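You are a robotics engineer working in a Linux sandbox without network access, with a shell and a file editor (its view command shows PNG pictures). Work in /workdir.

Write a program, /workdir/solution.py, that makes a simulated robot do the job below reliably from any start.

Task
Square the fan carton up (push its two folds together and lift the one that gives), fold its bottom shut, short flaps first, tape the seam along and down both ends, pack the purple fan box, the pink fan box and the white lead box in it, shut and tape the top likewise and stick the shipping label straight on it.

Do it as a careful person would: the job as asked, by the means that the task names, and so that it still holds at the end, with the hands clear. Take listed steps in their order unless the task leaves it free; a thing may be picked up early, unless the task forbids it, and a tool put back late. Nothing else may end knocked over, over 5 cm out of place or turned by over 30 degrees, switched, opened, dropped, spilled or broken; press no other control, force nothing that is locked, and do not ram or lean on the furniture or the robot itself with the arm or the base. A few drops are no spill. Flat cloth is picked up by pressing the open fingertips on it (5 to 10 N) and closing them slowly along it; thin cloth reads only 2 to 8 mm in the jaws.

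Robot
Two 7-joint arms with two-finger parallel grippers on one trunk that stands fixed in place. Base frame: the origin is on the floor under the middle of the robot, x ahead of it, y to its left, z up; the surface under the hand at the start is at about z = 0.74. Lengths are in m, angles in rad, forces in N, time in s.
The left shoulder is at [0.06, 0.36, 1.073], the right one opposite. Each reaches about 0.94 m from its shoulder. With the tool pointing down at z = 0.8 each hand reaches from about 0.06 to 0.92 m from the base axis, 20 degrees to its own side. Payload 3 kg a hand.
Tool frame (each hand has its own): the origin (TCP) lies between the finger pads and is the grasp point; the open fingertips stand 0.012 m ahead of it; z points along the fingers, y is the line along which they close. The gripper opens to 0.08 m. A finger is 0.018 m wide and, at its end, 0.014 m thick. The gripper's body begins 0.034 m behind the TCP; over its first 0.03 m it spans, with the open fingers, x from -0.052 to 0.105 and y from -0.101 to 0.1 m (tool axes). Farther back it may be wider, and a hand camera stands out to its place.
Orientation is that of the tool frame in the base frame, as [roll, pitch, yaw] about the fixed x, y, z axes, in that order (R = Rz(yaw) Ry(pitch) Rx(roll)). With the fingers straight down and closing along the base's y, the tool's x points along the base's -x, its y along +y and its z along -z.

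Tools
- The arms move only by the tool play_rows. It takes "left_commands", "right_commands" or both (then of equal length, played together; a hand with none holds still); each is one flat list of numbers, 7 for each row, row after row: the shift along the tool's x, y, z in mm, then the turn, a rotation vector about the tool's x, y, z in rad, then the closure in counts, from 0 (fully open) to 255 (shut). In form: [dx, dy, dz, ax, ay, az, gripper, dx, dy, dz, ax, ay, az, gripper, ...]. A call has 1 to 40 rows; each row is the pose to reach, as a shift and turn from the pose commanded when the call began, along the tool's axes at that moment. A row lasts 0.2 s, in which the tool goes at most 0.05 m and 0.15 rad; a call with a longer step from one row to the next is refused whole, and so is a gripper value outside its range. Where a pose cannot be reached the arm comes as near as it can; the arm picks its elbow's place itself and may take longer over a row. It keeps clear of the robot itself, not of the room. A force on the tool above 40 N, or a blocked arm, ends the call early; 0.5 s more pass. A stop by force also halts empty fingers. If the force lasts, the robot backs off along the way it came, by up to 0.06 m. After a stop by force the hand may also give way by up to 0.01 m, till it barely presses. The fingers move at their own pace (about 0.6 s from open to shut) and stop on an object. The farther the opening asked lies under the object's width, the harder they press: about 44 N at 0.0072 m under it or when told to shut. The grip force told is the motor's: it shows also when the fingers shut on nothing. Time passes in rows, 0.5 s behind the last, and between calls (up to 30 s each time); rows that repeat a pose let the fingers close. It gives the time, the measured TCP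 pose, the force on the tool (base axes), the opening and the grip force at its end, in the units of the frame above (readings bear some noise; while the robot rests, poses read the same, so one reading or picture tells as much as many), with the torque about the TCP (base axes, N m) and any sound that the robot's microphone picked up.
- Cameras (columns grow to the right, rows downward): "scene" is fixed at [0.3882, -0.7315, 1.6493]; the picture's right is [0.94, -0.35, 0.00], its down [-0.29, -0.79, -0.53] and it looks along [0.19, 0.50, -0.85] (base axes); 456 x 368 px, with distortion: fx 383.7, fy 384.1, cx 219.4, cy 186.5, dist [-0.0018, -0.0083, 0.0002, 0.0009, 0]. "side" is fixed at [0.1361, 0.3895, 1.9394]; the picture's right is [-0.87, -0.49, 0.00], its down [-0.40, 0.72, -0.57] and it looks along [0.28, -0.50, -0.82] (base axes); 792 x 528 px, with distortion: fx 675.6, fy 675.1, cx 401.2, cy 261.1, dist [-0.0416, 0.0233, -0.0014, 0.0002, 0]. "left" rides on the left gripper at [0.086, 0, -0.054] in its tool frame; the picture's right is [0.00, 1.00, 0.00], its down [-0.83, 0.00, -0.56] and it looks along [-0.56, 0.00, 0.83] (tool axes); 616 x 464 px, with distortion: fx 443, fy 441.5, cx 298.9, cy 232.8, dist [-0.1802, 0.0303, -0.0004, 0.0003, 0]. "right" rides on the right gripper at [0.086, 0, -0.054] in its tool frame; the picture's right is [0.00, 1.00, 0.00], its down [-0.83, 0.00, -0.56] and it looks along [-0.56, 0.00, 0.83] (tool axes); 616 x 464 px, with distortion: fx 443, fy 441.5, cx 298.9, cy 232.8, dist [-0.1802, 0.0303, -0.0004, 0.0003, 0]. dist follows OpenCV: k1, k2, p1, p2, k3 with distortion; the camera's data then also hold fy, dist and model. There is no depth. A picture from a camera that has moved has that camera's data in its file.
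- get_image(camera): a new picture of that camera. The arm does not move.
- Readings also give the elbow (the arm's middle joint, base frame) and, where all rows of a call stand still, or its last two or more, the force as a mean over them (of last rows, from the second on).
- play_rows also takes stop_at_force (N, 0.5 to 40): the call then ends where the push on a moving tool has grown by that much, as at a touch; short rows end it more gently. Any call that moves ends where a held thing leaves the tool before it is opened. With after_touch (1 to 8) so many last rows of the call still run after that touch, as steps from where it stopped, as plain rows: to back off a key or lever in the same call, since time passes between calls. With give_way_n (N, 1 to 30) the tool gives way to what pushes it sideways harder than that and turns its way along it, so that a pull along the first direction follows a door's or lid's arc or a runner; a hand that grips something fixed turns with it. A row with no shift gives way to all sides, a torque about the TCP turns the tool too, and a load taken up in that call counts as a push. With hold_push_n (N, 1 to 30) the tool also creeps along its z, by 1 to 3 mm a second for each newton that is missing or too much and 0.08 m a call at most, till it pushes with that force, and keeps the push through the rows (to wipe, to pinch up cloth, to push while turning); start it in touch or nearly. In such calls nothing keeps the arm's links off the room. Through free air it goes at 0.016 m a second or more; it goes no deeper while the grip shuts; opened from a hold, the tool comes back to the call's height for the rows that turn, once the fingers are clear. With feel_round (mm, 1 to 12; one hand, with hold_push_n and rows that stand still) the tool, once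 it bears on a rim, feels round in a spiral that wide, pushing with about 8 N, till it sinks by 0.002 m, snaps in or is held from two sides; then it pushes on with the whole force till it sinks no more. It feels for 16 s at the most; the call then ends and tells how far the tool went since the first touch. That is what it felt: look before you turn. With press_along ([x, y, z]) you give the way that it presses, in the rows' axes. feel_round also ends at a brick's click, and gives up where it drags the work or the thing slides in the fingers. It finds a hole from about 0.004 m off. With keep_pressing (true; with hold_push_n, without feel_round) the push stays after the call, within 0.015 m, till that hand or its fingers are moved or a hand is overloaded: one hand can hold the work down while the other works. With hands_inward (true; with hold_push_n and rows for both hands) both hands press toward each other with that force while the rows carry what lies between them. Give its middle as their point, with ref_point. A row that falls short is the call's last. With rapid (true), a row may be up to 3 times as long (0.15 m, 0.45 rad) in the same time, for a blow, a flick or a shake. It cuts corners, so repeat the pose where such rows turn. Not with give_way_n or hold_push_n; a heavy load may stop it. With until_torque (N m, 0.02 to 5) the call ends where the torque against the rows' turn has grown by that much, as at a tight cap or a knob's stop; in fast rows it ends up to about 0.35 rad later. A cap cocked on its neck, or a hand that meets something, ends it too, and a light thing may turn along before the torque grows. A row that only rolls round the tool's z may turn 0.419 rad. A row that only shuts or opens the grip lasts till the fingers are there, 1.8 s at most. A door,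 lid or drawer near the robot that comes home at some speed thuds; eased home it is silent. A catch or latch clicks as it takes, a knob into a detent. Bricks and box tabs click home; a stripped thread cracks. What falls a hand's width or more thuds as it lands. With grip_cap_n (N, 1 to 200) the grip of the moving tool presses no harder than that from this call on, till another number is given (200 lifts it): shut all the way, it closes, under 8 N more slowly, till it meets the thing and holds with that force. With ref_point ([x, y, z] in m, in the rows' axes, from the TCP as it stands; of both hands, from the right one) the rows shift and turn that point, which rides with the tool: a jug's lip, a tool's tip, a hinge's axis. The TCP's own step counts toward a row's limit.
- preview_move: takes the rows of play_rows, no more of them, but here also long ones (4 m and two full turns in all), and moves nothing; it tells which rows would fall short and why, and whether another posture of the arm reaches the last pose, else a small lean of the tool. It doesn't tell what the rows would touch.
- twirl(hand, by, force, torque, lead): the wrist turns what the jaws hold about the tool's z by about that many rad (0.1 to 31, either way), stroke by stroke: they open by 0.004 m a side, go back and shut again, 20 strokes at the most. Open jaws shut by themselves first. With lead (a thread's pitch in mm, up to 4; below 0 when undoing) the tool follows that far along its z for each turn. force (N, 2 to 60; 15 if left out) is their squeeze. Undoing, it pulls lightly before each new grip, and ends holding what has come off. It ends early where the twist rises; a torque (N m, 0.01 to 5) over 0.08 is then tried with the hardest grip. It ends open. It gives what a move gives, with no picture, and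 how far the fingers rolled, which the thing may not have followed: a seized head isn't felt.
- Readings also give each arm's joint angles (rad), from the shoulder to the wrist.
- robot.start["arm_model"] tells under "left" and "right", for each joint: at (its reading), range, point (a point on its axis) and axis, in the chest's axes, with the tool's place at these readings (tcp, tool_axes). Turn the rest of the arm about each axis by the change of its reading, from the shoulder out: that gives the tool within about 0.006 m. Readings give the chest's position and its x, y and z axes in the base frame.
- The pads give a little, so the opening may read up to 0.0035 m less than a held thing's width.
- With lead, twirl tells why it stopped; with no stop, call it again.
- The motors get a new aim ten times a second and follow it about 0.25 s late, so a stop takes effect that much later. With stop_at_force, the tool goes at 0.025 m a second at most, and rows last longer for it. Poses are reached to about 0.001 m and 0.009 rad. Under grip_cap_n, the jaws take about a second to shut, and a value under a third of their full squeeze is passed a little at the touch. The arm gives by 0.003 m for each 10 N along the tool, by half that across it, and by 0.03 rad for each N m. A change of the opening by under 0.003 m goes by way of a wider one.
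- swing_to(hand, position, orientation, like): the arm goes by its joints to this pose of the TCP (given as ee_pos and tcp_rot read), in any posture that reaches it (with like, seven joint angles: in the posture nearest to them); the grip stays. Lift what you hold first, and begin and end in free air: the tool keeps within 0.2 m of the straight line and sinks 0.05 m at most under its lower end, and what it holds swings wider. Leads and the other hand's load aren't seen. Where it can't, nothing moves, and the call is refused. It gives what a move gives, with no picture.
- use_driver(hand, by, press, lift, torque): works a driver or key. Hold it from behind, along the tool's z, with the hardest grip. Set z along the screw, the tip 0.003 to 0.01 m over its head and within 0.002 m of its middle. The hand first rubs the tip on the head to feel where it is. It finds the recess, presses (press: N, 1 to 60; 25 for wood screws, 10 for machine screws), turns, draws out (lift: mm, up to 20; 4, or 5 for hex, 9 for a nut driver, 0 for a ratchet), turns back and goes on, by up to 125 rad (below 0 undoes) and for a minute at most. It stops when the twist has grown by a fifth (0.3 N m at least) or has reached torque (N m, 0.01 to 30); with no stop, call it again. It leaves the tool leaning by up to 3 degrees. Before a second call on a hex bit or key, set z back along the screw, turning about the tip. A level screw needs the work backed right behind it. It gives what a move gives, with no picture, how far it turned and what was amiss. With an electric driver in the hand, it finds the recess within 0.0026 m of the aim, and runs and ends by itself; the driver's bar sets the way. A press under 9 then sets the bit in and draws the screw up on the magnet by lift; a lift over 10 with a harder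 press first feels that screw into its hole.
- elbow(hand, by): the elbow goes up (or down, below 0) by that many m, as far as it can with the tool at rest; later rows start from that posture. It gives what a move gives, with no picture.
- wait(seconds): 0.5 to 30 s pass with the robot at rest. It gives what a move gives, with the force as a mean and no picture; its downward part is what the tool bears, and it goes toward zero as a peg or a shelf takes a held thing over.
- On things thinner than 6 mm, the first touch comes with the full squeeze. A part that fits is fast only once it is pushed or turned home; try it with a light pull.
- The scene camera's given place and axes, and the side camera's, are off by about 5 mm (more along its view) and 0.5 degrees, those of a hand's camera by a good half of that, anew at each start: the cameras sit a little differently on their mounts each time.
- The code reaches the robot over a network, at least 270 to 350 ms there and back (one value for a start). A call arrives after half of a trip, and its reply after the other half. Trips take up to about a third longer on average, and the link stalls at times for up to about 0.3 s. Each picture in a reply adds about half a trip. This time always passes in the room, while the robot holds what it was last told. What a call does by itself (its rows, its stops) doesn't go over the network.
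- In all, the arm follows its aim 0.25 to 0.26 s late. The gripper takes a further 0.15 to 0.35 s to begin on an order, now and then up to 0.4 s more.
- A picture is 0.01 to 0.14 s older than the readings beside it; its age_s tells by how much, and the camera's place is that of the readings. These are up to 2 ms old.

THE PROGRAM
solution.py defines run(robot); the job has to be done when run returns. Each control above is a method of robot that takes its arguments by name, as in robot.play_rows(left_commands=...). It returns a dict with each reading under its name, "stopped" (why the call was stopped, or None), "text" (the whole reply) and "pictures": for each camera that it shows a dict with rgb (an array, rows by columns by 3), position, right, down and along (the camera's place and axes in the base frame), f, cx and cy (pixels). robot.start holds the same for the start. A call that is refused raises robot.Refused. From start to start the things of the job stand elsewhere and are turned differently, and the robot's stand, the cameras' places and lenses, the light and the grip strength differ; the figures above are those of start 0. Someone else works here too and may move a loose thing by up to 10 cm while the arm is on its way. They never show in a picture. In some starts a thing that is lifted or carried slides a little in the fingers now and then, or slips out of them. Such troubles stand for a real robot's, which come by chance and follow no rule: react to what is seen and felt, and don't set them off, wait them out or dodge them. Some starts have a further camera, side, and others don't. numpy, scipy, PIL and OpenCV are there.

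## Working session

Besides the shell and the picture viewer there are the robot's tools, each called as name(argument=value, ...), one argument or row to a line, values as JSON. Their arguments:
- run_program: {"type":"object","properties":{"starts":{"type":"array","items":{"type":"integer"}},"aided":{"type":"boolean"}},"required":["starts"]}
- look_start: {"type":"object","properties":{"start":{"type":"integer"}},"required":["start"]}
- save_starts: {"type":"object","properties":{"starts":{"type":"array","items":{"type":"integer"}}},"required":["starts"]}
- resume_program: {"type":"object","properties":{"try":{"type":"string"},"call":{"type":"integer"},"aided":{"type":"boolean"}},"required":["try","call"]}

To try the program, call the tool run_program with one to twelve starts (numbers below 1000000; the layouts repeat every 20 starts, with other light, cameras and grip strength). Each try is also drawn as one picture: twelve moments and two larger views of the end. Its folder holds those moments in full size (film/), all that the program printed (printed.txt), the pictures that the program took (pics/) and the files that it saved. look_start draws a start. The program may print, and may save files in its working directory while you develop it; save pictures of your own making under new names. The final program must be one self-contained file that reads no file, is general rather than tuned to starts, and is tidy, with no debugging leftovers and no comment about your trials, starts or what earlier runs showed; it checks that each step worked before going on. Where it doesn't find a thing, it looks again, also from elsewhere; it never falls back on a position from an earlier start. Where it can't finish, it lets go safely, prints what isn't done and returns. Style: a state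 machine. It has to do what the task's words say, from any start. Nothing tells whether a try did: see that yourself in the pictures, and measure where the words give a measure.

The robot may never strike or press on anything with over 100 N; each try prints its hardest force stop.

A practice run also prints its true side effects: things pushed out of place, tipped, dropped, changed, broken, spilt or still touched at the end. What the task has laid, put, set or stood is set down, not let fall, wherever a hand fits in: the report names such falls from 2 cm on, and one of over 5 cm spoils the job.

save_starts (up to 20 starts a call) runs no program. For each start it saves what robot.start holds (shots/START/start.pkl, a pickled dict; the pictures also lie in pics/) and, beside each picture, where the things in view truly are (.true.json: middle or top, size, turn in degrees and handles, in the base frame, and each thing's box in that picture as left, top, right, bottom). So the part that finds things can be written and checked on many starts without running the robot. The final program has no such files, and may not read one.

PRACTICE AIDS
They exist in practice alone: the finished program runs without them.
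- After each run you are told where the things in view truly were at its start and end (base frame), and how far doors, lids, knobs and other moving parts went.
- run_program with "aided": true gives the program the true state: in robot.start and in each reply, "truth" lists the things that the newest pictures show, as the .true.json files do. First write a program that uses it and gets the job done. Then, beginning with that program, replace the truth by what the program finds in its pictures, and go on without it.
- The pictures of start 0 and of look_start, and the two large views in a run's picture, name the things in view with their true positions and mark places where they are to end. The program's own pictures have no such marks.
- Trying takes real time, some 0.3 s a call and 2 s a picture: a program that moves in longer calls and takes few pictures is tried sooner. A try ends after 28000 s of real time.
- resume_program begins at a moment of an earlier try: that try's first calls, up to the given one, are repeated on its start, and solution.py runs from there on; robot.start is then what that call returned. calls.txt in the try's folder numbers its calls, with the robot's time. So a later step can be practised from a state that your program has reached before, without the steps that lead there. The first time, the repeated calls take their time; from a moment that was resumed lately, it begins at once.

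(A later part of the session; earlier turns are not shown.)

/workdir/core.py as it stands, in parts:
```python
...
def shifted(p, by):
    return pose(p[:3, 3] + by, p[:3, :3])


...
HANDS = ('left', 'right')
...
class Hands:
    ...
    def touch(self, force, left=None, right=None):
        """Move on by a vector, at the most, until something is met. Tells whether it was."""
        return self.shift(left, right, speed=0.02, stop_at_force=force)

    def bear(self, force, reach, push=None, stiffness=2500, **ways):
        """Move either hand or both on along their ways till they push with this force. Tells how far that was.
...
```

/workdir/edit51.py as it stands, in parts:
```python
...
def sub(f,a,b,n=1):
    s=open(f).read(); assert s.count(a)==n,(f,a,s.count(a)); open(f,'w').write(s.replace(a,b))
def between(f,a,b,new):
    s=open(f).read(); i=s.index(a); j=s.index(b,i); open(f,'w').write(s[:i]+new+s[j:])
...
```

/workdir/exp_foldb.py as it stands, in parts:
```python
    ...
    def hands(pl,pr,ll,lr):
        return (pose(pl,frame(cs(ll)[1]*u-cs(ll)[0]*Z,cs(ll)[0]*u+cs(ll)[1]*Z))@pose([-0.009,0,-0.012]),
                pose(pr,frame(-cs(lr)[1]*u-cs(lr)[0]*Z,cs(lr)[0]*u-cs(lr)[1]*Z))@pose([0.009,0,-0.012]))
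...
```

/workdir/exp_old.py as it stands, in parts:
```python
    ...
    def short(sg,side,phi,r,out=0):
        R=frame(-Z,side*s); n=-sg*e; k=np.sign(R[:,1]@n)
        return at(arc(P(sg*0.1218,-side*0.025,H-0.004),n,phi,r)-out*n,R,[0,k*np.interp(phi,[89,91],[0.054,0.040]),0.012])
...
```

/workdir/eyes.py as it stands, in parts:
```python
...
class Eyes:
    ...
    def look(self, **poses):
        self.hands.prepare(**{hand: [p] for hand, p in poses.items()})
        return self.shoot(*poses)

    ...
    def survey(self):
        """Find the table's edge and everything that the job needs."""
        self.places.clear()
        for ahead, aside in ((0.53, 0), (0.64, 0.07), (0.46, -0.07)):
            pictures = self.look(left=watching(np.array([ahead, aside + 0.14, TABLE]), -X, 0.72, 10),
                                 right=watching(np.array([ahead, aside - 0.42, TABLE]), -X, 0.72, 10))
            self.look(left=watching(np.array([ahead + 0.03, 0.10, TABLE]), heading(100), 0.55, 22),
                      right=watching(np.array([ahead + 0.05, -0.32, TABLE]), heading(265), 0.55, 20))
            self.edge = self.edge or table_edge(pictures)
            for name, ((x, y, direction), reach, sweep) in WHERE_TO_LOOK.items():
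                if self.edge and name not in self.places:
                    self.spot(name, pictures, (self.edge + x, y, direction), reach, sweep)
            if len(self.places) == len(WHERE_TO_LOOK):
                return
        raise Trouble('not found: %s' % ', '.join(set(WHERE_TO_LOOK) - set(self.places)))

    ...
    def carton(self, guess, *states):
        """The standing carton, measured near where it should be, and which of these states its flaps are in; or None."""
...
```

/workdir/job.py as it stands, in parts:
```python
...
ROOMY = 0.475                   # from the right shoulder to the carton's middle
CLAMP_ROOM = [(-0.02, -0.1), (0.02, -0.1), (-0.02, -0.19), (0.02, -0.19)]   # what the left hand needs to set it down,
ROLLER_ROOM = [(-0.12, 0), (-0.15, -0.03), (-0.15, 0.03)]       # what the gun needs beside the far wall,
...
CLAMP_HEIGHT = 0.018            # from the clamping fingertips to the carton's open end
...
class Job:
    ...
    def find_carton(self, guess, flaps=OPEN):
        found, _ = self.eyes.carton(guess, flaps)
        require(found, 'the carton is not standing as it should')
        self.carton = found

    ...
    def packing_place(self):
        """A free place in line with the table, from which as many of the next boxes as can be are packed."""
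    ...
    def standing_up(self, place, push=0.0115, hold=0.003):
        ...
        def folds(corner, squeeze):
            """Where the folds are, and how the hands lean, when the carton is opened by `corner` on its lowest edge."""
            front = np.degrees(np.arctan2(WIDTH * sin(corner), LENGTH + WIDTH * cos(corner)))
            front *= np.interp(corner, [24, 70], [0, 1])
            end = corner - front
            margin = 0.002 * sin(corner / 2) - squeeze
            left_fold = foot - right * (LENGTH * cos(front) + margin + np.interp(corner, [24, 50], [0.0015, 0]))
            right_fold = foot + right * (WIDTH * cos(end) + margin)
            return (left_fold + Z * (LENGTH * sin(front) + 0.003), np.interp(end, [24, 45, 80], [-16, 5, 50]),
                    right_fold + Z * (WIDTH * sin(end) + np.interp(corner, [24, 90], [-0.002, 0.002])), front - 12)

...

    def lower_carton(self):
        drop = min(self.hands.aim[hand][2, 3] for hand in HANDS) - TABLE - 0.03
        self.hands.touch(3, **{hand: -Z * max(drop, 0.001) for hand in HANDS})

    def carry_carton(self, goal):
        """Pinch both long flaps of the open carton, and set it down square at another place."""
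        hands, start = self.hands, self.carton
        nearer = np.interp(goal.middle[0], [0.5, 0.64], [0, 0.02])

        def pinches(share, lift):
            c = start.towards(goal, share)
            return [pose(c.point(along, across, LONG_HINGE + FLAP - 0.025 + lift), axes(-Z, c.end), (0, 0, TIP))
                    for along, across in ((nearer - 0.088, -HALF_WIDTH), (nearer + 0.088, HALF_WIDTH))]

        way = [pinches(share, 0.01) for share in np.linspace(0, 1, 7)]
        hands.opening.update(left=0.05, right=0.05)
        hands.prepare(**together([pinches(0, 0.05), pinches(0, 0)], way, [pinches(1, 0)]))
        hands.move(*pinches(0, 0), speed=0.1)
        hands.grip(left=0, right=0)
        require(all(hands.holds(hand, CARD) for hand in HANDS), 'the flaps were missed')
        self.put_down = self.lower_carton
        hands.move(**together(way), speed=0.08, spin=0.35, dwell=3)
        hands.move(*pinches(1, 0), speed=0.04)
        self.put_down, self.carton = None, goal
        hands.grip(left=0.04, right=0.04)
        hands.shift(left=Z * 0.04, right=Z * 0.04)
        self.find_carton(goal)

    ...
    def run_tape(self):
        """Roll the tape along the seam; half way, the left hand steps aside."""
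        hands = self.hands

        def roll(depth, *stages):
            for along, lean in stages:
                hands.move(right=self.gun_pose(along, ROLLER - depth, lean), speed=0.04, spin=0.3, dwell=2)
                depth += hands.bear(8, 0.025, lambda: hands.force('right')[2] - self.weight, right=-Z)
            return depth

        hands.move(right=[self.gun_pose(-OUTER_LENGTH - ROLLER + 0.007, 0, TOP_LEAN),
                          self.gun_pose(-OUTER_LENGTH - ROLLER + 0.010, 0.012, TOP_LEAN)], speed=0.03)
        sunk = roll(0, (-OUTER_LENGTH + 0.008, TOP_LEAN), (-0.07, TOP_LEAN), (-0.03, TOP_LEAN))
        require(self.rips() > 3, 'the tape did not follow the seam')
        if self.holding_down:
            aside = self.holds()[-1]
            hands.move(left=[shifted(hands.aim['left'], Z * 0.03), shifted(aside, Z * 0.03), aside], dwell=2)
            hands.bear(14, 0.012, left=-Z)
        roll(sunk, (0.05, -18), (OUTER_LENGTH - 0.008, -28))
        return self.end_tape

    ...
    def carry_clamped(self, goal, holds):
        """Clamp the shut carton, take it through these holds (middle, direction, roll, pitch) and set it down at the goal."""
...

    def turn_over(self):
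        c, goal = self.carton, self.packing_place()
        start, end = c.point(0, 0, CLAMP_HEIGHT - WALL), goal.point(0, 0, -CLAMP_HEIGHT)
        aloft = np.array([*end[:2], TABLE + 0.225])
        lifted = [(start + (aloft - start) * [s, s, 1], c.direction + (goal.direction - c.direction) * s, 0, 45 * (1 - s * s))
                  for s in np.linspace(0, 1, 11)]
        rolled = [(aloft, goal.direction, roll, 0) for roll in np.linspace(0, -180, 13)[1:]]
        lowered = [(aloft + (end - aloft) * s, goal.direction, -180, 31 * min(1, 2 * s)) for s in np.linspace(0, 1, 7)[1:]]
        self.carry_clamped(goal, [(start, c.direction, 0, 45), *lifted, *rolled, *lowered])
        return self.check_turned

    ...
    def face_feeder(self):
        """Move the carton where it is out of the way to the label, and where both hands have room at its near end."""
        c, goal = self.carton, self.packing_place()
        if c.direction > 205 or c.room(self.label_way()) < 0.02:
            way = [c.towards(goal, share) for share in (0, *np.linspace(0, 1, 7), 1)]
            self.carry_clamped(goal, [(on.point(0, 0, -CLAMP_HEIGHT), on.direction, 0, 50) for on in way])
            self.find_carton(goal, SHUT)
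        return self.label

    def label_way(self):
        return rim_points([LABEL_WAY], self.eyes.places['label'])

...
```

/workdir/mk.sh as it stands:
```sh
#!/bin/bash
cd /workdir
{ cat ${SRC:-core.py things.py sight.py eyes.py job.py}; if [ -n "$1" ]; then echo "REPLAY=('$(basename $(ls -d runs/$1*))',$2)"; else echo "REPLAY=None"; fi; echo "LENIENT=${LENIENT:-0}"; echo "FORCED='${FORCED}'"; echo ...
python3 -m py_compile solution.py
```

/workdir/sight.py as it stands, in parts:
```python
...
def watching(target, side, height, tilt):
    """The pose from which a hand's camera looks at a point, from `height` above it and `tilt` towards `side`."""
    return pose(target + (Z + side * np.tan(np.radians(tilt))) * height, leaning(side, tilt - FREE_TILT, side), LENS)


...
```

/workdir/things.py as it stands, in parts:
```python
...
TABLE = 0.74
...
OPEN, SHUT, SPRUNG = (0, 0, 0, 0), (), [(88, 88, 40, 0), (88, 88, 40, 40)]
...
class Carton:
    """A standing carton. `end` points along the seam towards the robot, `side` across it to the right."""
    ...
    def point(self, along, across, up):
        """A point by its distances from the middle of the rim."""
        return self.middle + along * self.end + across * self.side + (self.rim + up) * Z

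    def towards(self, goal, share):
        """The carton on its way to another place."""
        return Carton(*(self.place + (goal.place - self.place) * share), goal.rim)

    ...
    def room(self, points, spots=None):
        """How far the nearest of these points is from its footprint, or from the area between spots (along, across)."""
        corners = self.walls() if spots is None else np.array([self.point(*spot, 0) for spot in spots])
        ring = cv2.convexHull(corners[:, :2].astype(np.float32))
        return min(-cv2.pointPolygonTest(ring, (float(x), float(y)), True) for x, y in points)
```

```bash
cd /workdir && cat > edit52.py <<'EOF'
from edit51 import sub, between
sub('job.py',"front *= np.interp(corner, [24, 70], [0, 1])","front *= np.interp(corner, [12, 45], [0, 1])")
sub('job.py',"np.interp(end, [24, 45, 80], [-16, 5, 50]),","np.interp(corner, [12, 36, 81, 135], [-16, 5, 5, 50]),")
sub('eyes.py',"""        for ahead, aside in ((0.53, 0), (0.64, 0.07), (0.46, -0.07)):
            pictures = self.look(left=watching(np.array([ahead, aside + 0.14, TABLE]), -X, 0.72, 10),
                                 right=watching(np.array([ahead, aside - 0.42, TABLE]), -X, 0.72, 10))
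""","""        for ahead, aside, height in ((0.53, 0, 0.72), (0.62, 0.07, 0.62), (0.46, -0.07, 0.66)):
            pictures = self.look(left=watching(np.array([ahead, aside + 0.14, TABLE]), -X, height, 10),
                                 right=watching(np.array([ahead, aside - 0.42, TABLE]), -X, height, 10))
""")
sub('job.py',"""shifted(aside, Z * 0.03), aside], dwell=2)
            hands.bear(14, 0.012, left=-Z)""","""shifted(aside, Z * 0.03), shifted(aside, Z * 0.005)], dwell=2)
            hands.bear(14, 0.017, left=-Z)""")
between('job.py',"    def lower_carton(self):","    def carry_carton(",'''    def lower_carton(self):
        """Lower both hands till the carton stands, going on whenever an arm falls short."""
        for _ in range(20):
            drop = min(self.hands.aim[hand][2, 3] for hand in HANDS) - TABLE - 0.03
            with suppress(Trouble):
                self.hands.touch(3, **{hand: -Z * max(drop, 0.001) for hand in HANDS})
                return

''')
sub('job.py',"""    def turn_over(self):
        c, goal""",'''    def line_up(self):
        """Take the shut carton, as it stands, to a free place in line with the table; over the boxes, if it is empty."""
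        c, lift = self.carton, 0.09 if self.to_pack else 0
        goal = Carton(*self.packing_place().place, c.rim)
        way = [(c, 0), *((c.towards(goal, share), lift) for share in np.linspace(0, 1, 7)), (goal, 0)]
        self.carry_clamped(goal, [(on.point(0, 0, up - CLAMP_HEIGHT), on.direction, 0, 80) for on, up in way])
        self.find_carton(goal, SHUT)

    def turn_over(self):
        if self.carton.direction > ASKEW:
            self.line_up()
        c, goal''')
between('job.py',"        c, goal = self.carton, self.packing_place()\n        if c.direction > 205","        return self.label\n",'''        if self.carton.direction > ASKEW or self.carton.room(self.label_way()) < 0.02:
            self.line_up()
''')
sub('job.py',"CLAMP_ROOM = [","ASKEW = 205                     # a seam's bearing beyond which the left arm is cramped at the carton's side\nCLAMP_ROOM = [")
EOF
python3 edit52.py && export OMP_NUM_THREADS=1 OPENBLAS_NUM_THREADS=1 && timeout 500 python3 fake.py 1 14 19 9 4 3
```

```text
 1 sta:0.38,-0.17,221 squ:0.43,-0.06,234 L-66 tur:0.41,-0.12,180 squ:0.37,-0.04,242 L-66 fac:0.41,-0.12,180 t=1134
     fold_short: AA 0.018 l:h/knob@fol347
     fold_long: AA 0.020 l:wr/f7@fol379
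     square: rJ 0.035 j4@car294
     fold_short: lJ 0.032 j4@fol339; AA 0.018 l:h/knob@fol347
     start_tape: rC 0.002 leaflet:link15@sta500
14 sta:0.38,-0.25,221 squ:0.43,-0.18,221 L-66 tur:0.41,-0.22,180 squ:0.34,-0.09,239 L-66 fac:0.41,-0.18,180 t=1109
     fold_short: AA 0.018 l:h/knob@fol347
     square: rJ 0.035 j4@car294
     fold_short: lJ 0.079 j4@fol339; AA 0.018 l:h/knob@fol347
     face_feeder: CC 0.005 sweep@lin646
19 sta:0.38,-0.24,221 squ:0.43,-0.17,223 L-66 tur:0.41,-0.22,180 squ:0.35,-0.08,239 L-66 fac:0.41,-0.17,180 t=1134
     stand_up: rJ 0.029 j4@pla242
     fold_short: AA 0.018 l:h/knob@fol347
     square: rJ 0.035 j4@car294
     fold_short: AA 0.018 l:h/knob@fol347
 9 sta:0.52,-0.31,221 squ:0.54,-0.21,198 L-60 tur:0.47,-0.27,180 squ:0.52,-0.22,202 L-54 t=1017
     stand_up: lC 0.000 white:h76@pla242
     check_standing: rC 0.007 carton:93@loo30
 4 sta:0.43,-0.24,221 squ:0.48,-0.13,214 L-54 tur:0.46,-0.16,180 squ:0.39,-0.04,239 L-66 fac:0.46,-0.12,180 t=1099
     stand_up: lC 0.007 purple:h78@pla242
     fold_short: AA 0.018 l:h/knob@fol347
     face_feeder: CC 0.005 sweep@lin646
 3 sta:0.46,-0.36,221 squ:0.51,-0.31,202 L-66 tur:0.46,-0.36,180 squ:0.46,-0.29,205 L-66 fac:0.46,-0.21,180 t=1093
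     stand_up: lJ 0.066 j5@pla242; lC -0.000 white:h78@pla242
     check_standing: rC 0.002 carton:47@loo30
     fold_short: AA 0.018 l:h/knob@fol347
     white: rC 0.003 label:h18@pac731
     fold_short: lC 0.006 label:h53@fol348; AA 0.018 l:h/knob@fol347
```

```bash
cd /workdir && for f in core things sight eyes job; do cp $f.py bak/${f}_052.py; done && EXP=exp_drop.py ./mk.sh && tail -3 solution.py
```

```text
        print('ABORT',e)
        try: px.get_image(camera='side')
        except robot.Refused: pass
```

run_program(
  starts=[109,114,119,101,110,116,117,107,104,118,111,6],
  aided=true,
)

```text
start 109: the program ran to its end; ended at 1228 s after 497 calls; force stops 0; side effects: none; picture: runs/052_start109/film.png
truly, at the start (base frame, m): fan carton middle [0.487, -0.208, 0.742], turned -88.0 degrees; purple fan box middle [0.495, 0.035, 0.778], turned -87.0 degrees; fan carton inside top [0.442, -0.21, 0.843], turned -88.0 degrees; pink fan box middle [0.57, 0.172, 0.778], turned -108.0 degrees; white lead box middle [0.435, -0.042, 0.76], turned -85.0 degrees; shipping label middle [0.662, 0.004, 0.815], turned -89.0 degrees; red scrap tray middle [0.648, 0.325, 0.755], turned -90.0 degrees; fan carton back bottom flap middle [0.393, -0.412, 0.753], turned to 0.0 degrees (shut 90.0, open 0.0); fan carton back wall middle [0.494, -0.408, 0.753], turned to 178.0 degrees (shut 90.0, open 0.0); fan carton right bottom flap middle [0.397, -0.432, 0.745], turned to -0.0 degrees (shut 90.0, open 0.0); fan carton left bottom flap middle [0.389, -0.192, 0.749], turned to 0.0 degrees (shut 90.0, open 0.0); fan carton front bottom flap middle [0.386, -0.212, 0.742], turned to 0.0 degrees (shut 90.0, open 0.0); fan carton right wall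 middle [0.495, -0.428, 0.745], turned to 2.0 degrees (shut 90.0, open 0.0); fan carton left wall middle [0.486, -0.188, 0.749], turned to 2.0 degrees (shut 90.0, open 0.0); new impeller middle [0.523, 0.365, 0.752], turned -90.0 degrees; label feeder middle [0.688, 0.005, 0.777], turned -89.0 degrees
truly, at the end (base frame, m): fan carton middle [0.491, -0.126, 0.792], turned 21.0 degrees; purple fan box middle [0.61, -0.186, 0.785], turned 23.0 degrees; fan carton inside top [0.528, -0.221, 0.748], turned 21.0 degrees; pink fan box middle [0.446, -0.251, 0.785], turned -158.0 degrees; white lead box middle [0.53, -0.218, 0.763], turned 22.0 degrees; shipping label middle [0.507, -0.176, 0.845], turned -67.0 degrees; fan carton back top flap middle [0.552, -0.267, 0.843], turned to 89.7 degrees (shut 90.0, open 0.0); fan carton left top flap middle [0.464, -0.244, 0.839], turned to 89.8 degrees (shut 90.0, open 0.0); fan carton front top flap middle [0.509, -0.173, 0.843], turned to 90.1 degrees (shut 90.0, open 0.0); fan carton right top flap middle [0.597, -0.196, 0.839], turned to 89.8 degrees (shut 90.0, open 0.0); fan carton back wall middle [0.57, -0.314, 0.792], turned to 91.8 degrees (shut 90.0, open 0.0); fan carton left wall middle [0.417, -0.264, 0.792], turned to 88.2 degrees (shut 90.0, open 0.0)
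truly, parts that move: fan carton back bottom flap turns from 90 (shut) to 0 (open) degrees: 0 at the start, -18.7 to 90.2 on the way, 90 at the end; fan carton back wall turns from 90 (shut) to 0 (open) degrees: 178 at the start, 45 to 178 on the way, 91.8 at the end; fan carton right bottom flap turns from 90 (shut) to 0 (open) degrees: -0 at the start, -0 to 95.3 on the way, 89.8 at the end; fan carton left bottom flap turns from 90 (shut) to 0 (open) degrees: 0 at the start, 0 to 96.2 on the way, 89.8 at the end; fan carton front bottom flap turns from 90 (shut) to 0 (open) degrees: 0 at the start, 0 to 90.2 on the way, 90 at the end; fan carton right wall turns from 90 (shut) to 0 (open) degrees: 2 at the start, 2 to 135 on the way, 88.2 at the end; fan carton left wall turns from 90 (shut) to 0 (open) degrees: 2 at the start, 2 to 135 on the way, 88.2 at the end; fan carton back top flap turns from 90 (shut) to 0 (open) degrees: 0 at the start, -16.2 to 90.2 on the way, 89.7 at the end
#107    pivot -1.2
#183    taped True
#244    inside True
#282    inside True
#304    inside True
#372    pivot -1.0
#443    taped True
#497    label_on 0.08478881002631056
#497 All done.

start 114: the program ran to its end; ended at 1248 s after 520 calls; force stops 0; side effects: none; picture: runs/052_start114/film.png
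truly, at the start (base frame, m): fan carton middle [0.398, -0.17, 0.742], turned -90.0 degrees; purple fan box middle [0.335, 0.088, 0.778], turned -90.0 degrees; fan carton inside top [0.353, -0.17, 0.843], turned -90.0 degrees; pink fan box middle [0.308, 0.227, 0.778], turned 166.0 degrees; white lead box middle [0.348, 0.009, 0.76], turned -89.0 degrees; shipping label middle [0.518, 0.06, 0.815], turned -90.0 degrees; label feeder middle [0.544, 0.06, 0.777], turned -90.0 degrees; leaflet middle [0.737, -0.29, 0.873], turned -90.0 degrees; fan carton back top flap middle [0.499, -0.37, 0.753], turned to 0.0 degrees (shut 90.0, open 0.0); fan carton right top flap middle [0.495, -0.39, 0.745], turned to -0.0 degrees (shut 90.0, open 0.0); red scrap tray middle [0.498, 0.375, 0.755], turned -90.0 degrees; fan carton back wall middle [0.398, -0.37, 0.753], turned to 178.0 degrees (shut 90.0, open 0.0); leaflet middle [0.717, 0.54, 0.873], turned -90.0 degrees; fan carton front top flap middle [0.499, -0.17, 0.742], turned to 0.0 degrees (shut 90.0, open 0.0); fan carton left top flap middle [0.495, -0.15, 0.749], turned to 0.0 degrees (shut 90.0, open 0.0)
truly, at the end (base frame, m): fan carton middle [0.403, -0.072, 0.792], turned 0.0 degrees; purple fan box middle [0.495, -0.173, 0.785], turned -176.0 degrees; fan carton inside top [0.403, -0.174, 0.748], turned 0.0 degrees; pink fan box middle [0.317, -0.174, 0.785], turned -179.0 degrees; white lead box middle [0.406, -0.174, 0.763], turned -179.0 degrees; shipping label middle [0.398, -0.125, 0.845], turned -91.0 degrees; fan carton back top flap middle [0.409, -0.225, 0.843], turned to 89.6 degrees (shut 90.0, open 0.0); fan carton front top flap middle [0.403, -0.123, 0.843], turned to 90.1 degrees (shut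 90.0, open 0.0); fan carton left top flap middle [0.335, -0.172, 0.839], turned to 89.8 degrees (shut 90.0, open 0.0); fan carton right top flap middle [0.477, -0.176, 0.839], turned to 89.8 degrees (shut 90.0, open 0.0); fan carton back wall middle [0.409, -0.276, 0.792], turned to 91.8 degrees (shut 90.0, open 0.0); fan carton left wall middle [0.284, -0.174, 0.792], turned to 88.2 degrees (shut 90.0, open 0.0)
truly, parts that move: fan carton back top flap turns from 90 (shut) to 0 (open) degrees: 0 at the start, -16.6 to 90.2 on the way, 89.6 at the end; fan carton right top flap turns from 90 (shut) to 0 (open) degrees: -0 at the start, -1.3 to 95.5 on the way, 89.8 at the end; fan carton back wall turns from 90 (shut) to 0 (open) degrees: 178 at the start, 45 to 178 on the way, 91.8 at the end; fan carton front top flap turns from 90 (shut) to 0 (open) degrees: 0 at the start, -0.9 to 90.2 on the way, 90.1 at the end; fan carton left top flap turns from 90 (shut) to 0 (open) degrees: 0 at the start, 0 to 96.9 on the way, 89.8 at the end; fan carton back bottom flap turns from 90 (shut) to 0 (open) degrees: 0 at the start, -20 to 90.2 on the way, 90 at the end; fan carton right bottom flap turns from 90 (shut) to 0 (open) degrees: -0 at the start, -0 to 97.4 on the way, 89.8 at the end; fan carton left wall turns from 90 (shut) to 0 (open) degrees: 2 at the start, 2 to 135 on the way, 88.2 at the end
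#106    pivot -0.2
#178    taped True
#239    inside True
#277    inside True
#315    inside True
#382    pivot -0.1
#451    taped True
#520    label_on 0.3406984204853529
#520 All done.

start 119: the program ran to its end; ended at 1212 s after 512 calls; force stops 0; side effects: none; picture: runs/052_start119/film.png
truly, at the start (base frame, m): fan carton middle [0.36, -0.174, 0.742], turned -97.0 degrees; purple fan box middle [0.347, 0.076, 0.778], turned -90.0 degrees; fan carton inside top [0.316, -0.168, 0.843], turned -97.0 degrees; pink fan box middle [0.322, 0.283, 0.778], turned -129.0 degrees; white lead box middle [0.365, 0.009, 0.76], turned -89.0 degrees; shipping label middle [0.548, 0.062, 0.815], turned -90.0 degrees; leaflet middle [0.718, -0.316, 0.873], turned -89.0 degrees; label feeder middle [0.574, 0.062, 0.777], turned -90.0 degrees; fan carton back top flap middle [0.437, -0.384, 0.753], turned to 0.0 degrees (shut 90.0, open 0.0); fan carton right top flap middle [0.43, -0.404, 0.745], turned to -0.0 degrees (shut 90.0, open 0.0); fan carton front top flap middle [0.461, -0.186, 0.742], turned to 0.0 degrees (shut 90.0, open 0.0); fan carton left top flap middle [0.459, -0.165, 0.749], turned to 0.0 degrees (shut 90.0, open 0.0); red scrap tray middle [0.498, 0.375, 0.755], turned -90.0 degrees; fan carton back wall middle [0.336, -0.372, 0.753], turned to 178.0 degrees (shut 90.0, open 0.0); fan carton right wall middle [0.334, -0.392, 0.745], turned to 2.0 degrees (shut 90.0, open 0.0); red tape gun middle [0.412, -0.587, 0.769], turned 32.0 degrees
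truly, at the end (base frame, m): fan carton middle [0.407, -0.062, 0.792], turned 0.0 degrees; fan carton inside top [0.407, -0.163, 0.748], turned 0.0 degrees; white lead box middle [0.407, -0.163, 0.765], turned 0.0 degrees; shipping label middle [0.4, -0.113, 0.845], turned -91.0 degrees; fan carton front top flap middle [0.407, -0.112, 0.843], turned to 90.0 degrees (shut 90.0, open 0.0); fan carton back top flap middle [0.41, -0.215, 0.843], turned to 89.6 degrees (shut 90.0, open 0.0); fan carton left top flap middle [0.337, -0.162, 0.839], turned to 89.8 degrees (shut 90.0, open 0.0); fan carton right top flap middle [0.479, -0.165, 0.839], turned to 89.8 degrees (shut 90.0, open 0.0); fan carton back wall middle [0.409, -0.265, 0.792], turned to 91.0 degrees (shut 90.0, open 0.0); fan carton left wall middle [0.286, -0.163, 0.792], turned to 89.0 degrees (shut 90.0, open 0.0)
truly, parts that move: fan carton back top flap turns from 90 (shut) to 0 (open) degrees: 0 at the start, -16.2 to 90.2 on the way, 89.6 at the end; fan carton right top flap turns from 90 (shut) to 0 (open) degrees: -0 at the start, -0 to 95.7 on the way, 89.8 at the end; fan carton front top flap turns from 90 (shut) to 0 (open) degrees: 0 at the start, -0.3 to 90.2 on the way, 90 at the end; fan carton left top flap turns from 90 (shut) to 0 (open) degrees: 0 at the start, 0 to 96.6 on the way, 89.8 at the end; fan carton back wall turns from 90 (shut) to 0 (open) degrees: 178 at the start, 45 to 178 on the way, 91 at the end; fan carton right wall turns from 90 (shut) to 0 (open) degrees: 2 at the start, 2 to 135 on the way, 89 at the end; fan carton right bottom flap turns from 90 (shut) to 0 (open) degrees: -0 at the start, -0 to 97.7 on the way, 89.8 at the end; fan carton back bottom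 flap turns from 90 (shut) to 0 (open) degrees: 0 at the start, -19.7 to 90.2 on the way, 90 at the end
#120    pivot -0.2
#195    taped True
#256    inside True
#286    inside True
#308    inside True
#374    pivot -0.6
#443    taped True
#512    label_on -0.2071045705812935
#512 All done.

start 101: the program ran to its end; ended at 1191 s after 496 calls; force stops 0; side effects: none; picture: runs/052_start101/film.png
truly, at the start (base frame, m): fan carton middle [0.39, -0.078, 0.742], turned -78.0 degrees; purple fan box middle [0.338, 0.208, 0.778], turned -99.0 degrees; fan carton inside top [0.346, -0.087, 0.844], turned -78.0 degrees; pink fan box middle [0.422, 0.315, 0.778], turned -102.0 degrees; white lead box middle [0.312, 0.112, 0.76], turned -103.0 degrees; shipping label middle [0.54, 0.139, 0.815], turned -84.0 degrees; leaflet middle [0.73, -0.244, 0.873], turned -87.0 degrees; fan carton back top flap middle [0.531, -0.252, 0.753], turned to 0.0 degrees (shut 90.0, open 0.0); label feeder middle [0.566, 0.142, 0.777], turned -84.0 degrees; fan carton front top flap middle [0.489, -0.057, 0.742], turned to 0.0 degrees (shut 90.0, open 0.0); fan carton left top flap middle [0.481, -0.038, 0.749], turned to 0.0 degrees (shut 90.0, open 0.0); fan carton back wall middle [0.432, -0.273, 0.753], turned to 178.0 degrees (shut 90.0, open 0.0); red scrap tray middle [0.498, 0.475, 0.755], turned -90.0 degrees; fan carton left wall middle [0.386, -0.058, 0.749], turned to 2.0 degrees (shut 90.0, open 0.0)
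truly, at the end (base frame, m): fan carton middle [0.403, -0.018, 0.792], turned 0.0 degrees; purple fan box middle [0.495, -0.121, 0.785], turned 180.0 degrees; fan carton inside top [0.403, -0.119, 0.748], turned 0.0 degrees; pink fan box middle [0.317, -0.12, 0.785], turned 4.0 degrees; white lead box middle [0.407, -0.119, 0.763], turned -179.0 degrees; shipping label middle [0.395, -0.07, 0.845], turned -91.0 degrees; fan carton back top flap middle [0.409, -0.17, 0.843], turned to 89.7 degrees (shut 90.0, open 0.0); fan carton front top flap middle [0.403, -0.068, 0.843], turned to 90.0 degrees (shut 90.0, open 0.0); fan carton left top flap middle [0.335, -0.118, 0.839], turned to 89.8 degrees (shut 90.0, open 0.0); fan carton right top flap middle [0.477, -0.121, 0.839], turned to 89.8 degrees (shut 90.0, open 0.0); fan carton back wall middle [0.409, -0.221, 0.792], turned to 91.8 degrees (shut 90.0, open 0.0); fan carton left wall middle [0.284, -0.119, 0.792], turned to 88.2 degrees (shut 90.0, open 0.0)
truly, parts that move: fan carton back top flap turns from 90 (shut) to 0 (open) degrees: 0 at the start, -15.3 to 90.2 on the way, 89.7 at the end; fan carton front top flap turns from 90 (shut) to 0 (open) degrees: 0 at the start, -1.2 to 90.2 on the way, 90 at the end; fan carton left top flap turns from 90 (shut) to 0 (open) degrees: 0 at the start, 0 to 96.7 on the way, 89.8 at the end; fan carton back wall turns from 90 (shut) to 0 (open) degrees: 178 at the start, 45 to 178 on the way, 91.8 at the end; fan carton left wall turns from 90 (shut) to 0 (open) degrees: 2 at the start, 2 to 135 on the way, 88.2 at the end; fan carton back bottom flap turns from 90 (shut) to 0 (open) degrees: 0 at the start, -17.8 to 90.2 on the way, 90 at the end; fan carton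 right wall turns from 90 (shut) to 0 (open) degrees: 2 at the start, 2 to 135 on the way, 88.2 at the end; fan carton right top flap turns from 90 (shut) to 0 (open) degrees: -0 at the start, -0 to 95.2 on the way, 89.8 at the end
#120    pivot -0.5
#192    taped True
#253    inside True
#283    inside True
#305    inside True
#371    pivot 4.9
#446    taped True
#486   label failed: a move was cut short: out of reach
#496    label_on -0.2909142756747656
#496 All done.

start 110: the program ran to its end; ended at 1296 s after 562 calls; force stops 1, the hardest at 46 N; side effects: none; picture: runs/052_start110/film.png
truly, at the start (base frame, m): fan carton middle [0.502, -0.131, 0.742], turned -81.0 degrees; purple fan box middle [0.472, 0.169, 0.778], turned -99.0 degrees; fan carton inside top [0.458, -0.138, 0.843], turned -81.0 degrees; pink fan box middle [0.513, 0.273, 0.778], turned -79.0 degrees; white lead box middle [0.578, 0.066, 0.76], turned -109.0 degrees; shipping label middle [0.693, 0.102, 0.815], turned -78.0 degrees; label feeder middle [0.719, 0.107, 0.777], turned -78.0 degrees; fan carton back wall middle [0.532, -0.329, 0.753], turned to 178.0 degrees (shut 90.0, open 0.0); fan carton back top flap middle [0.633, -0.313, 0.753], turned to 0.0 degrees (shut 90.0, open 0.0); fan carton left wall middle [0.499, -0.111, 0.749], turned to 2.0 degrees (shut 90.0, open 0.0); fan carton left top flap middle [0.595, -0.097, 0.749], turned to 0.0 degrees (shut 90.0, open 0.0); fan carton front top flap middle [0.602, -0.116, 0.742], turned to 0.0 degrees (shut 90.0, open 0.0); fan carton back bottom flap middle [0.432, -0.344, 0.753], turned to 0.0 degrees (shut 90.0, open 0.0); fan carton right bottom flap middle [0.439, -0.363, 0.745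], turned to -0.0 degrees (shut 90.0, open 0.0); fan carton left bottom flap middle [0.403, -0.126, 0.749], turned to 0.0 degrees (shut 90.0, open 0.0); fan carton front bottom flap middle [0.402, -0.146, 0.742], turned to 0.0 degrees (shut 90.0, open 0.0)
truly, at the end (base frame, m): fan carton middle [0.487, -0.049, 0.792], turned 23.0 degrees; purple fan box middle [0.61, -0.106, 0.785], turned -155.0 degrees; pink fan box middle [0.445, -0.174, 0.785], turned 23.0 degrees; white lead box middle [0.528, -0.138, 0.763], turned 24.0 degrees; shipping label middle [0.506, -0.099, 0.845], turned -67.0 degrees; fan carton front top flap middle [0.506, -0.095, 0.843], turned to 90.0 degrees (shut 90.0, open 0.0); fan carton back top flap middle [0.552, -0.187, 0.843], turned to 89.6 degrees (shut 90.0, open 0.0); fan carton left top flap middle [0.463, -0.168, 0.839], turned to 89.8 degrees (shut 90.0, open 0.0); fan carton right top flap middle [0.595, -0.115, 0.839], turned to 89.8 degrees (shut 90.0, open 0.0); fan carton back wall middle [0.572, -0.234, 0.792], turned to 91.8 degrees (shut 90.0, open 0.0); fan carton left wall middle [0.417, -0.189, 0.792], turned to 88.2 degrees (shut 90.0, open 0.0)
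truly, parts that move: fan carton back wall turns from 90 (shut) to 0 (open) degrees: 178 at the start, 45 to 178 on the way, 91.8 at the end; fan carton back top flap turns from 90 (shut) to 0 (open) degrees: 0 at the start, -17.9 to 90.2 on the way, 89.6 at the end; fan carton left wall turns from 90 (shut) to 0 (open) degrees: 2 at the start, 2 to 135 on the way, 88.2 at the end; fan carton left top flap turns from 90 (shut) to 0 (open) degrees: 0 at the start, -0.2 to 95.4 on the way, 89.8 at the end; fan carton front top flap turns from 90 (shut) to 0 (open) degrees: 0 at the start, -1.1 to 90.2 on the way, 90 at the end; fan carton back bottom flap turns from 90 (shut) to 0 (open) degrees: 0 at the start, -16 to 90.2 on the way, 90 at the end; fan carton right bottom flap turns from 90 (shut) to 0 (open) degrees: -0 at the start, -0 to 95.5 on the way, 89.8 at the end; fan carton left bottom flap turns from 90 (shut) to 0 (open) degrees: 0 at the start, 0 to 96.9 on the way, 89.8 at the end
#124    pivot 1.6
#198    taped True
#259    inside True
#289    inside True
#301   pack failed: a move was cut short: stopped in row 7 (right hand): the held thing left the tool; the commanded pose is now the measured one
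#311    inside False
#321   pack failed: a move was cut short: stopped in row 6 (right hand): the force on the tool passed its limit at 46 N (the readings are from after the stop); the commanded pose is now the measured one
#331    inside False
#369    inside True
#435    pivot -0.6
#506    taped True
#562    label_on -0.7301211412002999
#562 All done.

start 116: the program ran to its end; ended at 1218 s after 499 calls; force stops 0; side effects: none; picture: runs/052_start116/film.png
truly, at the start (base frame, m): fan carton middle [0.588, -0.162, 0.742], turned -96.0 degrees; purple fan box middle [0.513, 0.154, 0.778], turned -87.0 degrees; fan carton inside top [0.543, -0.157, 0.843], turned -96.0 degrees; pink fan box middle [0.537, 0.317, 0.778], turned -81.0 degrees; white lead box middle [0.489, 0.045, 0.76], turned -64.0 degrees; shipping label middle [0.714, 0.074, 0.815], turned -91.0 degrees; fan carton left wall middle [0.59, -0.142, 0.749], turned to 2.0 degrees (shut 90.0, open 0.0); fan carton left bottom flap middle [0.493, -0.132, 0.749], turned to 0.0 degrees (shut 90.0, open 0.0); fan carton front bottom flap middle [0.487, -0.152, 0.742], turned to 0.0 degrees (shut 90.0, open 0.0); fan carton left top flap middle [0.687, -0.152, 0.749], turned to 0.0 degrees (shut 90.0, open 0.0); fan carton front top flap middle [0.689, -0.172, 0.742], turned to 0.0 degrees (shut 90.0, open 0.0); fan carton back wall middle [0.568, -0.361, 0.753], turned to 178.0 degrees (shut 90.0, open 0.0); fan carton back bottom flap middle [0.467, -0.351, 0.753], turned to 0.0 degrees (shut 90.0, open 0.0); fan carton right wall middle [0.566, -0.381, 0.745], turned to 2.0 degrees (shut 90.0, open 0.0); fan carton right bottom flap middle [0.469, -0.371, 0.745],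 turned to -0.0 degrees (shut 90.0, open 0.0); fan carton back top flap middle [0.669, -0.371, 0.753], turned to 0.0 degrees (shut 90.0, open 0.0)
truly, at the end (base frame, m): fan carton middle [0.499, -0.048, 0.792], turned 22.0 degrees; purple fan box middle [0.621, -0.104, 0.785], turned 24.0 degrees; fan carton inside top [0.537, -0.142, 0.748], turned 22.0 degrees; pink fan box middle [0.458, -0.175, 0.785], turned 23.0 degrees; white lead box middle [0.539, -0.139, 0.763], turned 23.0 degrees; shipping label middle [0.517, -0.1, 0.845], turned -68.0 degrees; fan carton back top flap middle [0.562, -0.187, 0.843], turned to 89.7 degrees (shut 90.0, open 0.0); fan carton front top flap middle [0.518, -0.095, 0.843], turned to 90.1 degrees (shut 90.0, open 0.0); fan carton left top flap middle [0.473, -0.166, 0.839], turned to 89.8 degrees (shut 90.0, open 0.0); fan carton right top flap middle [0.607, -0.116, 0.839], turned to 89.8 degrees (shut 90.0, open 0.0); fan carton back wall middle [0.581, -0.234, 0.792], turned to 91.8 degrees (shut 90.0, open 0.0); fan carton left wall middle [0.427, -0.187, 0.792], turned to 88.2 degrees (shut 90.0, open 0.0)
truly, parts that move: fan carton left wall turns from 90 (shut) to 0 (open) degrees: 2 at the start, 2 to 135 on the way, 88.2 at the end; fan carton left bottom flap turns from 90 (shut) to 0 (open) degrees: 0 at the start, 0 to 95.4 on the way, 89.8 at the end; fan carton front bottom flap turns from 90 (shut) to 0 (open) degrees: 0 at the start, -0.2 to 90.2 on the way, 90 at the end; fan carton left top flap turns from 90 (shut) to 0 (open) degrees: 0 at the start, 0 to 95.5 on the way, 89.8 at the end; fan carton front top flap turns from 90 (shut) to 0 (open) degrees: 0 at the start, -0.5 to 90.2 on the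 way, 90.1 at the end; fan carton back wall turns from 90 (shut) to 0 (open) degrees: 178 at the start, 45 to 178 on the way, 91.8 at the end; fan carton back bottom flap turns from 90 (shut) to 0 (open) degrees: 0 at the start, -18.4 to 90.2 on the way, 90 at the end; fan carton right wall turns from 90 (shut) to 0 (open) degrees: 2 at the start, 2 to 135 on the way, 88.2 at the end
#107    pivot -0.6
#173    taped True
#234    inside True
#264    inside True
#275   pack failed: the white box was missed
#285    inside False
#311    inside True
#378    pivot -0.6
#444    taped True
#499    label_on 0.02037627996733704
#499 All done.

start 117: the program ran to its end; ended at 1218 s after 516 calls; force stops 0; side effects: none; picture: runs/052_start117/film.png
truly, at the start (base frame, m): fan carton middle [0.695, -0.16, 0.742], turned -83.0 degrees; purple fan box middle [0.652, 0.084, 0.778], turned -91.0 degrees; fan carton inside top [0.651, -0.165, 0.843], turned -83.0 degrees; pink fan box middle [0.638, 0.204, 0.778], turned 79.0 degrees; white lead box middle [0.663, 0.016, 0.76], turned -89.0 degrees; shipping label middle [0.828, 0.038, 0.815], turned -94.0 degrees; label feeder middle [0.854, 0.036, 0.777], turned -94.0 degrees; fan carton left bottom flap middle [0.596, -0.152, 0.749], turned to 0.0 degrees (shut 90.0, open 0.0); new impeller middle [0.673, 0.415, 0.752], turned -90.0 degrees; fan carton front bottom flap middle [0.594, -0.172, 0.742], turned to 0.0 degrees (shut 90.0, open 0.0); red scrap tray middle [0.798, 0.375, 0.755], turned -90.0 degrees; fan carton left wall middle [0.692, -0.14, 0.749], turned to 2.0 degrees (shut 90.0, open 0.0); fan carton back bottom flap middle [0.62, -0.371, 0.753], turned to 0.0 degrees (shut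 90.0, open 0.0)
truly, at the end (base frame, m): fan carton middle [0.618, -0.041, 0.792], turned 8.0 degrees; purple fan box middle [0.728, -0.128, 0.785], turned 10.0 degrees; fan carton inside top [0.633, -0.141, 0.748], turned 8.0 degrees; pink fan box middle [0.551, -0.153, 0.785], turned -171.0 degrees; white lead box middle [0.637, -0.139, 0.765], turned 10.0 degrees; shipping label middle [0.627, -0.092, 0.845], turned -80.0 degrees; fan carton back top flap middle [0.647, -0.191, 0.843], turned to 89.6 degrees (shut 90.0, open 0.0); fan carton left top flap middle [0.566, -0.15, 0.839], turned to 89.8 degrees (shut 90.0, open 0.0); fan carton front top flap middle [0.626, -0.091, 0.843], turned to 90.0 degrees (shut 90.0, open 0.0); fan carton right top flap middle [0.707, -0.132, 0.839], turned to 89.8 degrees (shut 90.0, open 0.0); fan carton back wall middle [0.655, -0.241, 0.792], turned to 91.9 degrees (shut 90.0, open 0.0); fan carton left wall middle [0.516, -0.159, 0.792], turned to 88.1 degrees (shut 90.0, open 0.0)
truly, parts that move: fan carton left bottom flap turns from 90 (shut) to 0 (open) degrees: 0 at the start, 0 to 95.5 on the way, 89.8 at the end; fan carton front bottom flap turns from 90 (shut) to 0 (open) degrees: 0 at the start, 0 to 90.2 on the way, 90 at the end; fan carton left wall turns from 90 (shut) to 0 (open) degrees: 2 at the start, 2 to 135 on the way, 88.1 at the end; fan carton back bottom flap turns from 90 (shut) to 0 (open) degrees: 0 at the start, -16.6 to 90.2 on the way, 90 at the end; fan carton back wall turns from 90 (shut) to 0 (open) degrees: 178 at the start, 45 to 178 on the way, 91.9 at the end; fan carton left top flap turns from 90 (shut) to 0 (open) degrees: 0 at the start, 0 to 95.1 on the way, 89.8 at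 the end; fan carton back top flap turns from 90 (shut) to 0 (open) degrees: 0 at the start, -16.7 to 90.2 on the way, 89.6 at the end; fan carton front top flap turns from 90 (shut) to 0 (open) degrees: 0 at the start, -0.8 to 90.2 on the way, 90 at the end
#127    pivot -0.6
#201    taped True
#247    inside True
#277    inside True
#315    inside True
#383    pivot -0.8
#458    taped True
#516    label_on 2.7722668391582204
#516 All done.

start 107: the program ran to its end; ended at 1184 s after 493 calls; force stops 0; side effects: none; picture: runs/052_start107/film.png
truly, at the start (base frame, m): fan carton middle [0.448, -0.07, 0.742], turned -90.0 degrees; purple fan box middle [0.385, 0.188, 0.778], turned -90.0 degrees; fan carton inside top [0.403, -0.07, 0.843], turned -90.0 degrees; pink fan box middle [0.343, 0.3, 0.778], turned -71.0 degrees; white lead box middle [0.398, 0.109, 0.76], turned -89.0 degrees; shipping label middle [0.568, 0.16, 0.815], turned -90.0 degrees; leaflet middle [0.787, -0.19, 0.873], turned -90.0 degrees; red scrap tray middle [0.548, 0.475, 0.755], turned -90.0 degrees; label feeder middle [0.594, 0.16, 0.777], turned -90.0 degrees; new impeller middle [0.423, 0.515, 0.752], turned -90.0 degrees; fan carton left top flap middle [0.545, -0.05, 0.749], turned to 0.0 degrees (shut 90.0, open 0.0); fan carton front top flap middle [0.549, -0.07, 0.742], turned to 0.0 degrees (shut 90.0, open 0.0); fan carton back top flap middle [0.549, -0.27, 0.753], turned to 0.0 degrees (shut 90.0, open 0.0); fan carton left wall middle [0.448, -0.05, 0.749], turned to 2.0 degrees (shut 90.0, open 0.0)
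truly, at the end (base frame, m): fan carton middle [0.451, -0.018, 0.792], turned 0.0 degrees; purple fan box middle [0.542, -0.118, 0.785], turned 1.0 degrees; fan carton inside top [0.451, -0.12, 0.748], turned 0.0 degrees; pink fan box middle [0.365, -0.121, 0.785], turned 2.0 degrees; white lead box middle [0.454, -0.117, 0.763], turned 2.0 degrees; shipping label middle [0.447, -0.07, 0.845], turned -91.0 degrees; fan carton back top flap middle [0.457, -0.171, 0.843], turned to 89.6 degrees (shut 90.0, open 0.0); fan carton front top flap middle [0.451, -0.069, 0.843], turned to 90.0 degrees (shut 90.0, open 0.0); fan carton left top flap middle [0.383, -0.118, 0.839], turned to 89.8 degrees (shut 90.0, open 0.0); fan carton right top flap middle [0.525, -0.121, 0.839], turned to 89.8 degrees (shut 90.0, open 0.0); fan carton back wall middle [0.457, -0.222, 0.792], turned to 91.9 degrees (shut 90.0, open 0.0); fan carton left wall middle [0.332, -0.12, 0.792], turned to 88.1 degrees (shut 90.0, open 0.0)
truly, parts that move: fan carton left top flap turns from 90 (shut) to 0 (open) degrees: 0 at the start, 0 to 94.7 on the way, 89.8 at the end; fan carton front top flap turns from 90 (shut) to 0 (open) degrees: 0 at the start, -0.9 to 90.2 on the way, 90 at the end; fan carton back top flap turns from 90 (shut) to 0 (open) degrees: 0 at the start, -18.2 to 90.2 on the way, 89.6 at the end; fan carton left wall turns from 90 (shut) to 0 (open) degrees: 2 at the start, 2 to 135 on the way, 88.1 at the end; fan carton back wall turns from 90 (shut) to 0 (open) degrees: 178 at the start, 45 to 178 on the way, 91.9 at the end; fan carton back bottom flap turns from 90 (shut) to 0 (open) degrees: 0 at the start, -17.9 to 90.2 on the way, 90 at the end; fan carton right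 wall turns from 90 (shut) to 0 (open) degrees: 2 at the start, 2 to 135 on the way, 88.1 at the end; fan carton left bottom flap turns from 90 (shut) to 0 (open) degrees: 0 at the start, 0 to 96.2 on the way, 89.8 at the end
#106    pivot -1.2
#176    taped True
#237    inside True
#267    inside True
#289    inside True
#356    pivot -0.6
#424    taped True
#493    label_on -0.1614202227685837
#493 All done.

start 104: the program ran to its end; ended at 1203 s after 526 calls; force stops 0; side effects: none; picture: runs/052_start104/film.png
truly, at the start (base frame, m): fan carton middle [0.448, -0.12, 0.742], turned -90.0 degrees; purple fan box middle [0.404, 0.074, 0.778], turned -90.0 degrees; fan carton inside top [0.403, -0.12, 0.843], turned -90.0 degrees; pink fan box middle [0.361, 0.295, 0.778], turned -160.0 degrees; white lead box middle [0.529, 0.243, 0.76], turned -3.0 degrees; shipping label middle [0.568, 0.11, 0.815], turned -90.0 degrees; leaflet middle [0.787, -0.24, 0.873], turned -90.0 degrees; fan carton back top flap middle [0.549, -0.32, 0.753], turned to 0.0 degrees (shut 90.0, open 0.0); label feeder middle [0.594, 0.11, 0.777], turned -90.0 degrees; fan carton right top flap middle [0.545, -0.34, 0.745], turned to -0.0 degrees (shut 90.0, open 0.0); fan carton back wall middle [0.448, -0.32, 0.753], turned to 178.0 degrees (shut 90.0, open 0.0); fan carton front top flap middle [0.549, -0.12, 0.742], turned to 0.0 degrees (shut 90.0, open 0.0); fan carton left top flap middle [0.545, -0.1, 0.749], turned to 0.0 degrees (shut 90.0, open 0.0); red scrap tray middle [0.548, 0.425, 0.755], turned -90.0 degrees; fan carton left wall middle [0.448, -0.1, 0.749], turned to 2.0 degrees (shut 90.0, open 0.0); new impeller middle [0.423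, 0.465, 0.752], turned -90.0 degrees
truly, at the end (base frame, m): fan carton middle [0.451, -0.023, 0.792], turned 0.0 degrees; purple fan box middle [0.545, -0.117, 0.785], turned -178.0 degrees; fan carton inside top [0.451, -0.125, 0.748], turned 0.0 degrees; pink fan box middle [0.367, -0.125, 0.785], turned -179.0 degrees; white lead box middle [0.453, -0.125, 0.765], turned 1.0 degrees; shipping label middle [0.45, -0.076, 0.845], turned -91.0 degrees; fan carton back top flap middle [0.456, -0.176, 0.843], turned to 89.6 degrees (shut 90.0, open 0.0); fan carton front top flap middle [0.451, -0.074, 0.843], turned to 90.1 degrees (shut 90.0, open 0.0); fan carton left top flap middle [0.382, -0.123, 0.839], turned to 89.9 degrees (shut 90.0, open 0.0); fan carton right top flap middle [0.525, -0.126, 0.839], turned to 89.9 degrees (shut 90.0, open 0.0); fan carton back wall middle [0.456, -0.227, 0.792], turned to 91.4 degrees (shut 90.0, open 0.0); fan carton left wall middle [0.332, -0.125, 0.792], turned to 88.6 degrees (shut 90.0, open 0.0)
truly, parts that move: fan carton back top flap turns from 90 (shut) to 0 (open) degrees: 0 at the start, -17.7 to 90.2 on the way, 89.6 at the end; fan carton right top flap turns from 90 (shut) to 0 (open) degrees: -0 at the start, -0.2 to 95.2 on the way, 89.9 at the end; fan carton back wall turns from 90 (shut) to 0 (open) degrees: 178 at the start, 45 to 178 on the way, 91.4 at the end; fan carton front top flap turns from 90 (shut) to 0 (open) degrees: 0 at the start, -0.3 to 90.2 on the way, 90.1 at the end; fan carton left top flap turns from 90 (shut) to 0 (open) degrees: 0 at the start, 0 to 96.4 on the way, 89.9 at the end; fan carton left wall turns from 90 (shut) to 0 (open) degrees: 2 at the start, 2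 to 135 on the way, 88.6 at the end; fan carton right bottom flap turns from 90 (shut) to 0 (open) degrees: -0 at the start, -0 to 95.3 on the way, 89.8 at the end; fan carton back bottom flap turns from 90 (shut) to 0 (open) degrees: 0 at the start, -19.3 to 90.2 on the way, 90 at the end
#122    pivot -0.7
#196    taped True
#257    inside True
#287    inside True
#320    inside True
#387    pivot 0.5
#457    taped True
#526    label_on -0.1925604657711233
#526 All done.

start 118: the program ran to its end; ended at 1484 s after 652 calls; force stops 0; side effects: none; picture: runs/052_start118/film.png
truly, at the start (base frame, m): fan carton middle [0.609, -0.168, 0.742], turned -99.0 degrees; purple fan box middle [0.529, 0.094, 0.778], turned -85.0 degrees; fan carton inside top [0.565, -0.161, 0.843], turned -99.0 degrees; pink fan box middle [0.525, 0.248, 0.778], turned 111.0 degrees; white lead box middle [0.631, 0.012, 0.76], turned -84.0 degrees; shipping label middle [0.759, 0.04, 0.815], turned -107.0 degrees; fan carton back wall middle [0.579, -0.365, 0.753], turned to 178.0 degrees (shut 90.0, open 0.0); fan carton back top flap middle [0.679, -0.38, 0.753], turned to 0.0 degrees (shut 90.0, open 0.0); fan carton right wall middle [0.576, -0.385, 0.745], turned to 2.0 degrees (shut 90.0, open 0.0); fan carton right top flap middle [0.672, -0.4, 0.745], turned to -0.0 degrees (shut 90.0, open 0.0); fan carton back bottom flap middle [0.478, -0.35, 0.753], turned to 0.0 degrees (shut 90.0, open 0.0); fan carton right bottom flap middle [0.479, -0.37, 0.745], turned to -0.0 degrees (shut 90.0, open 0.0); fan carton left wall middle [0.612, -0.148, 0.749], turned to 2.0 degrees (shut 90.0, open 0.0); fan carton front top flap middle [0.709, -0.183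, 0.742], turned to 0.0 degrees (shut 90.0, open 0.0); fan carton left top flap middle [0.708, -0.162, 0.749], turned to 0.0 degrees (shut 90.0, open 0.0); fan carton front bottom flap middle [0.509, -0.152, 0.742], turned to 0.0 degrees (shut 90.0, open 0.0)
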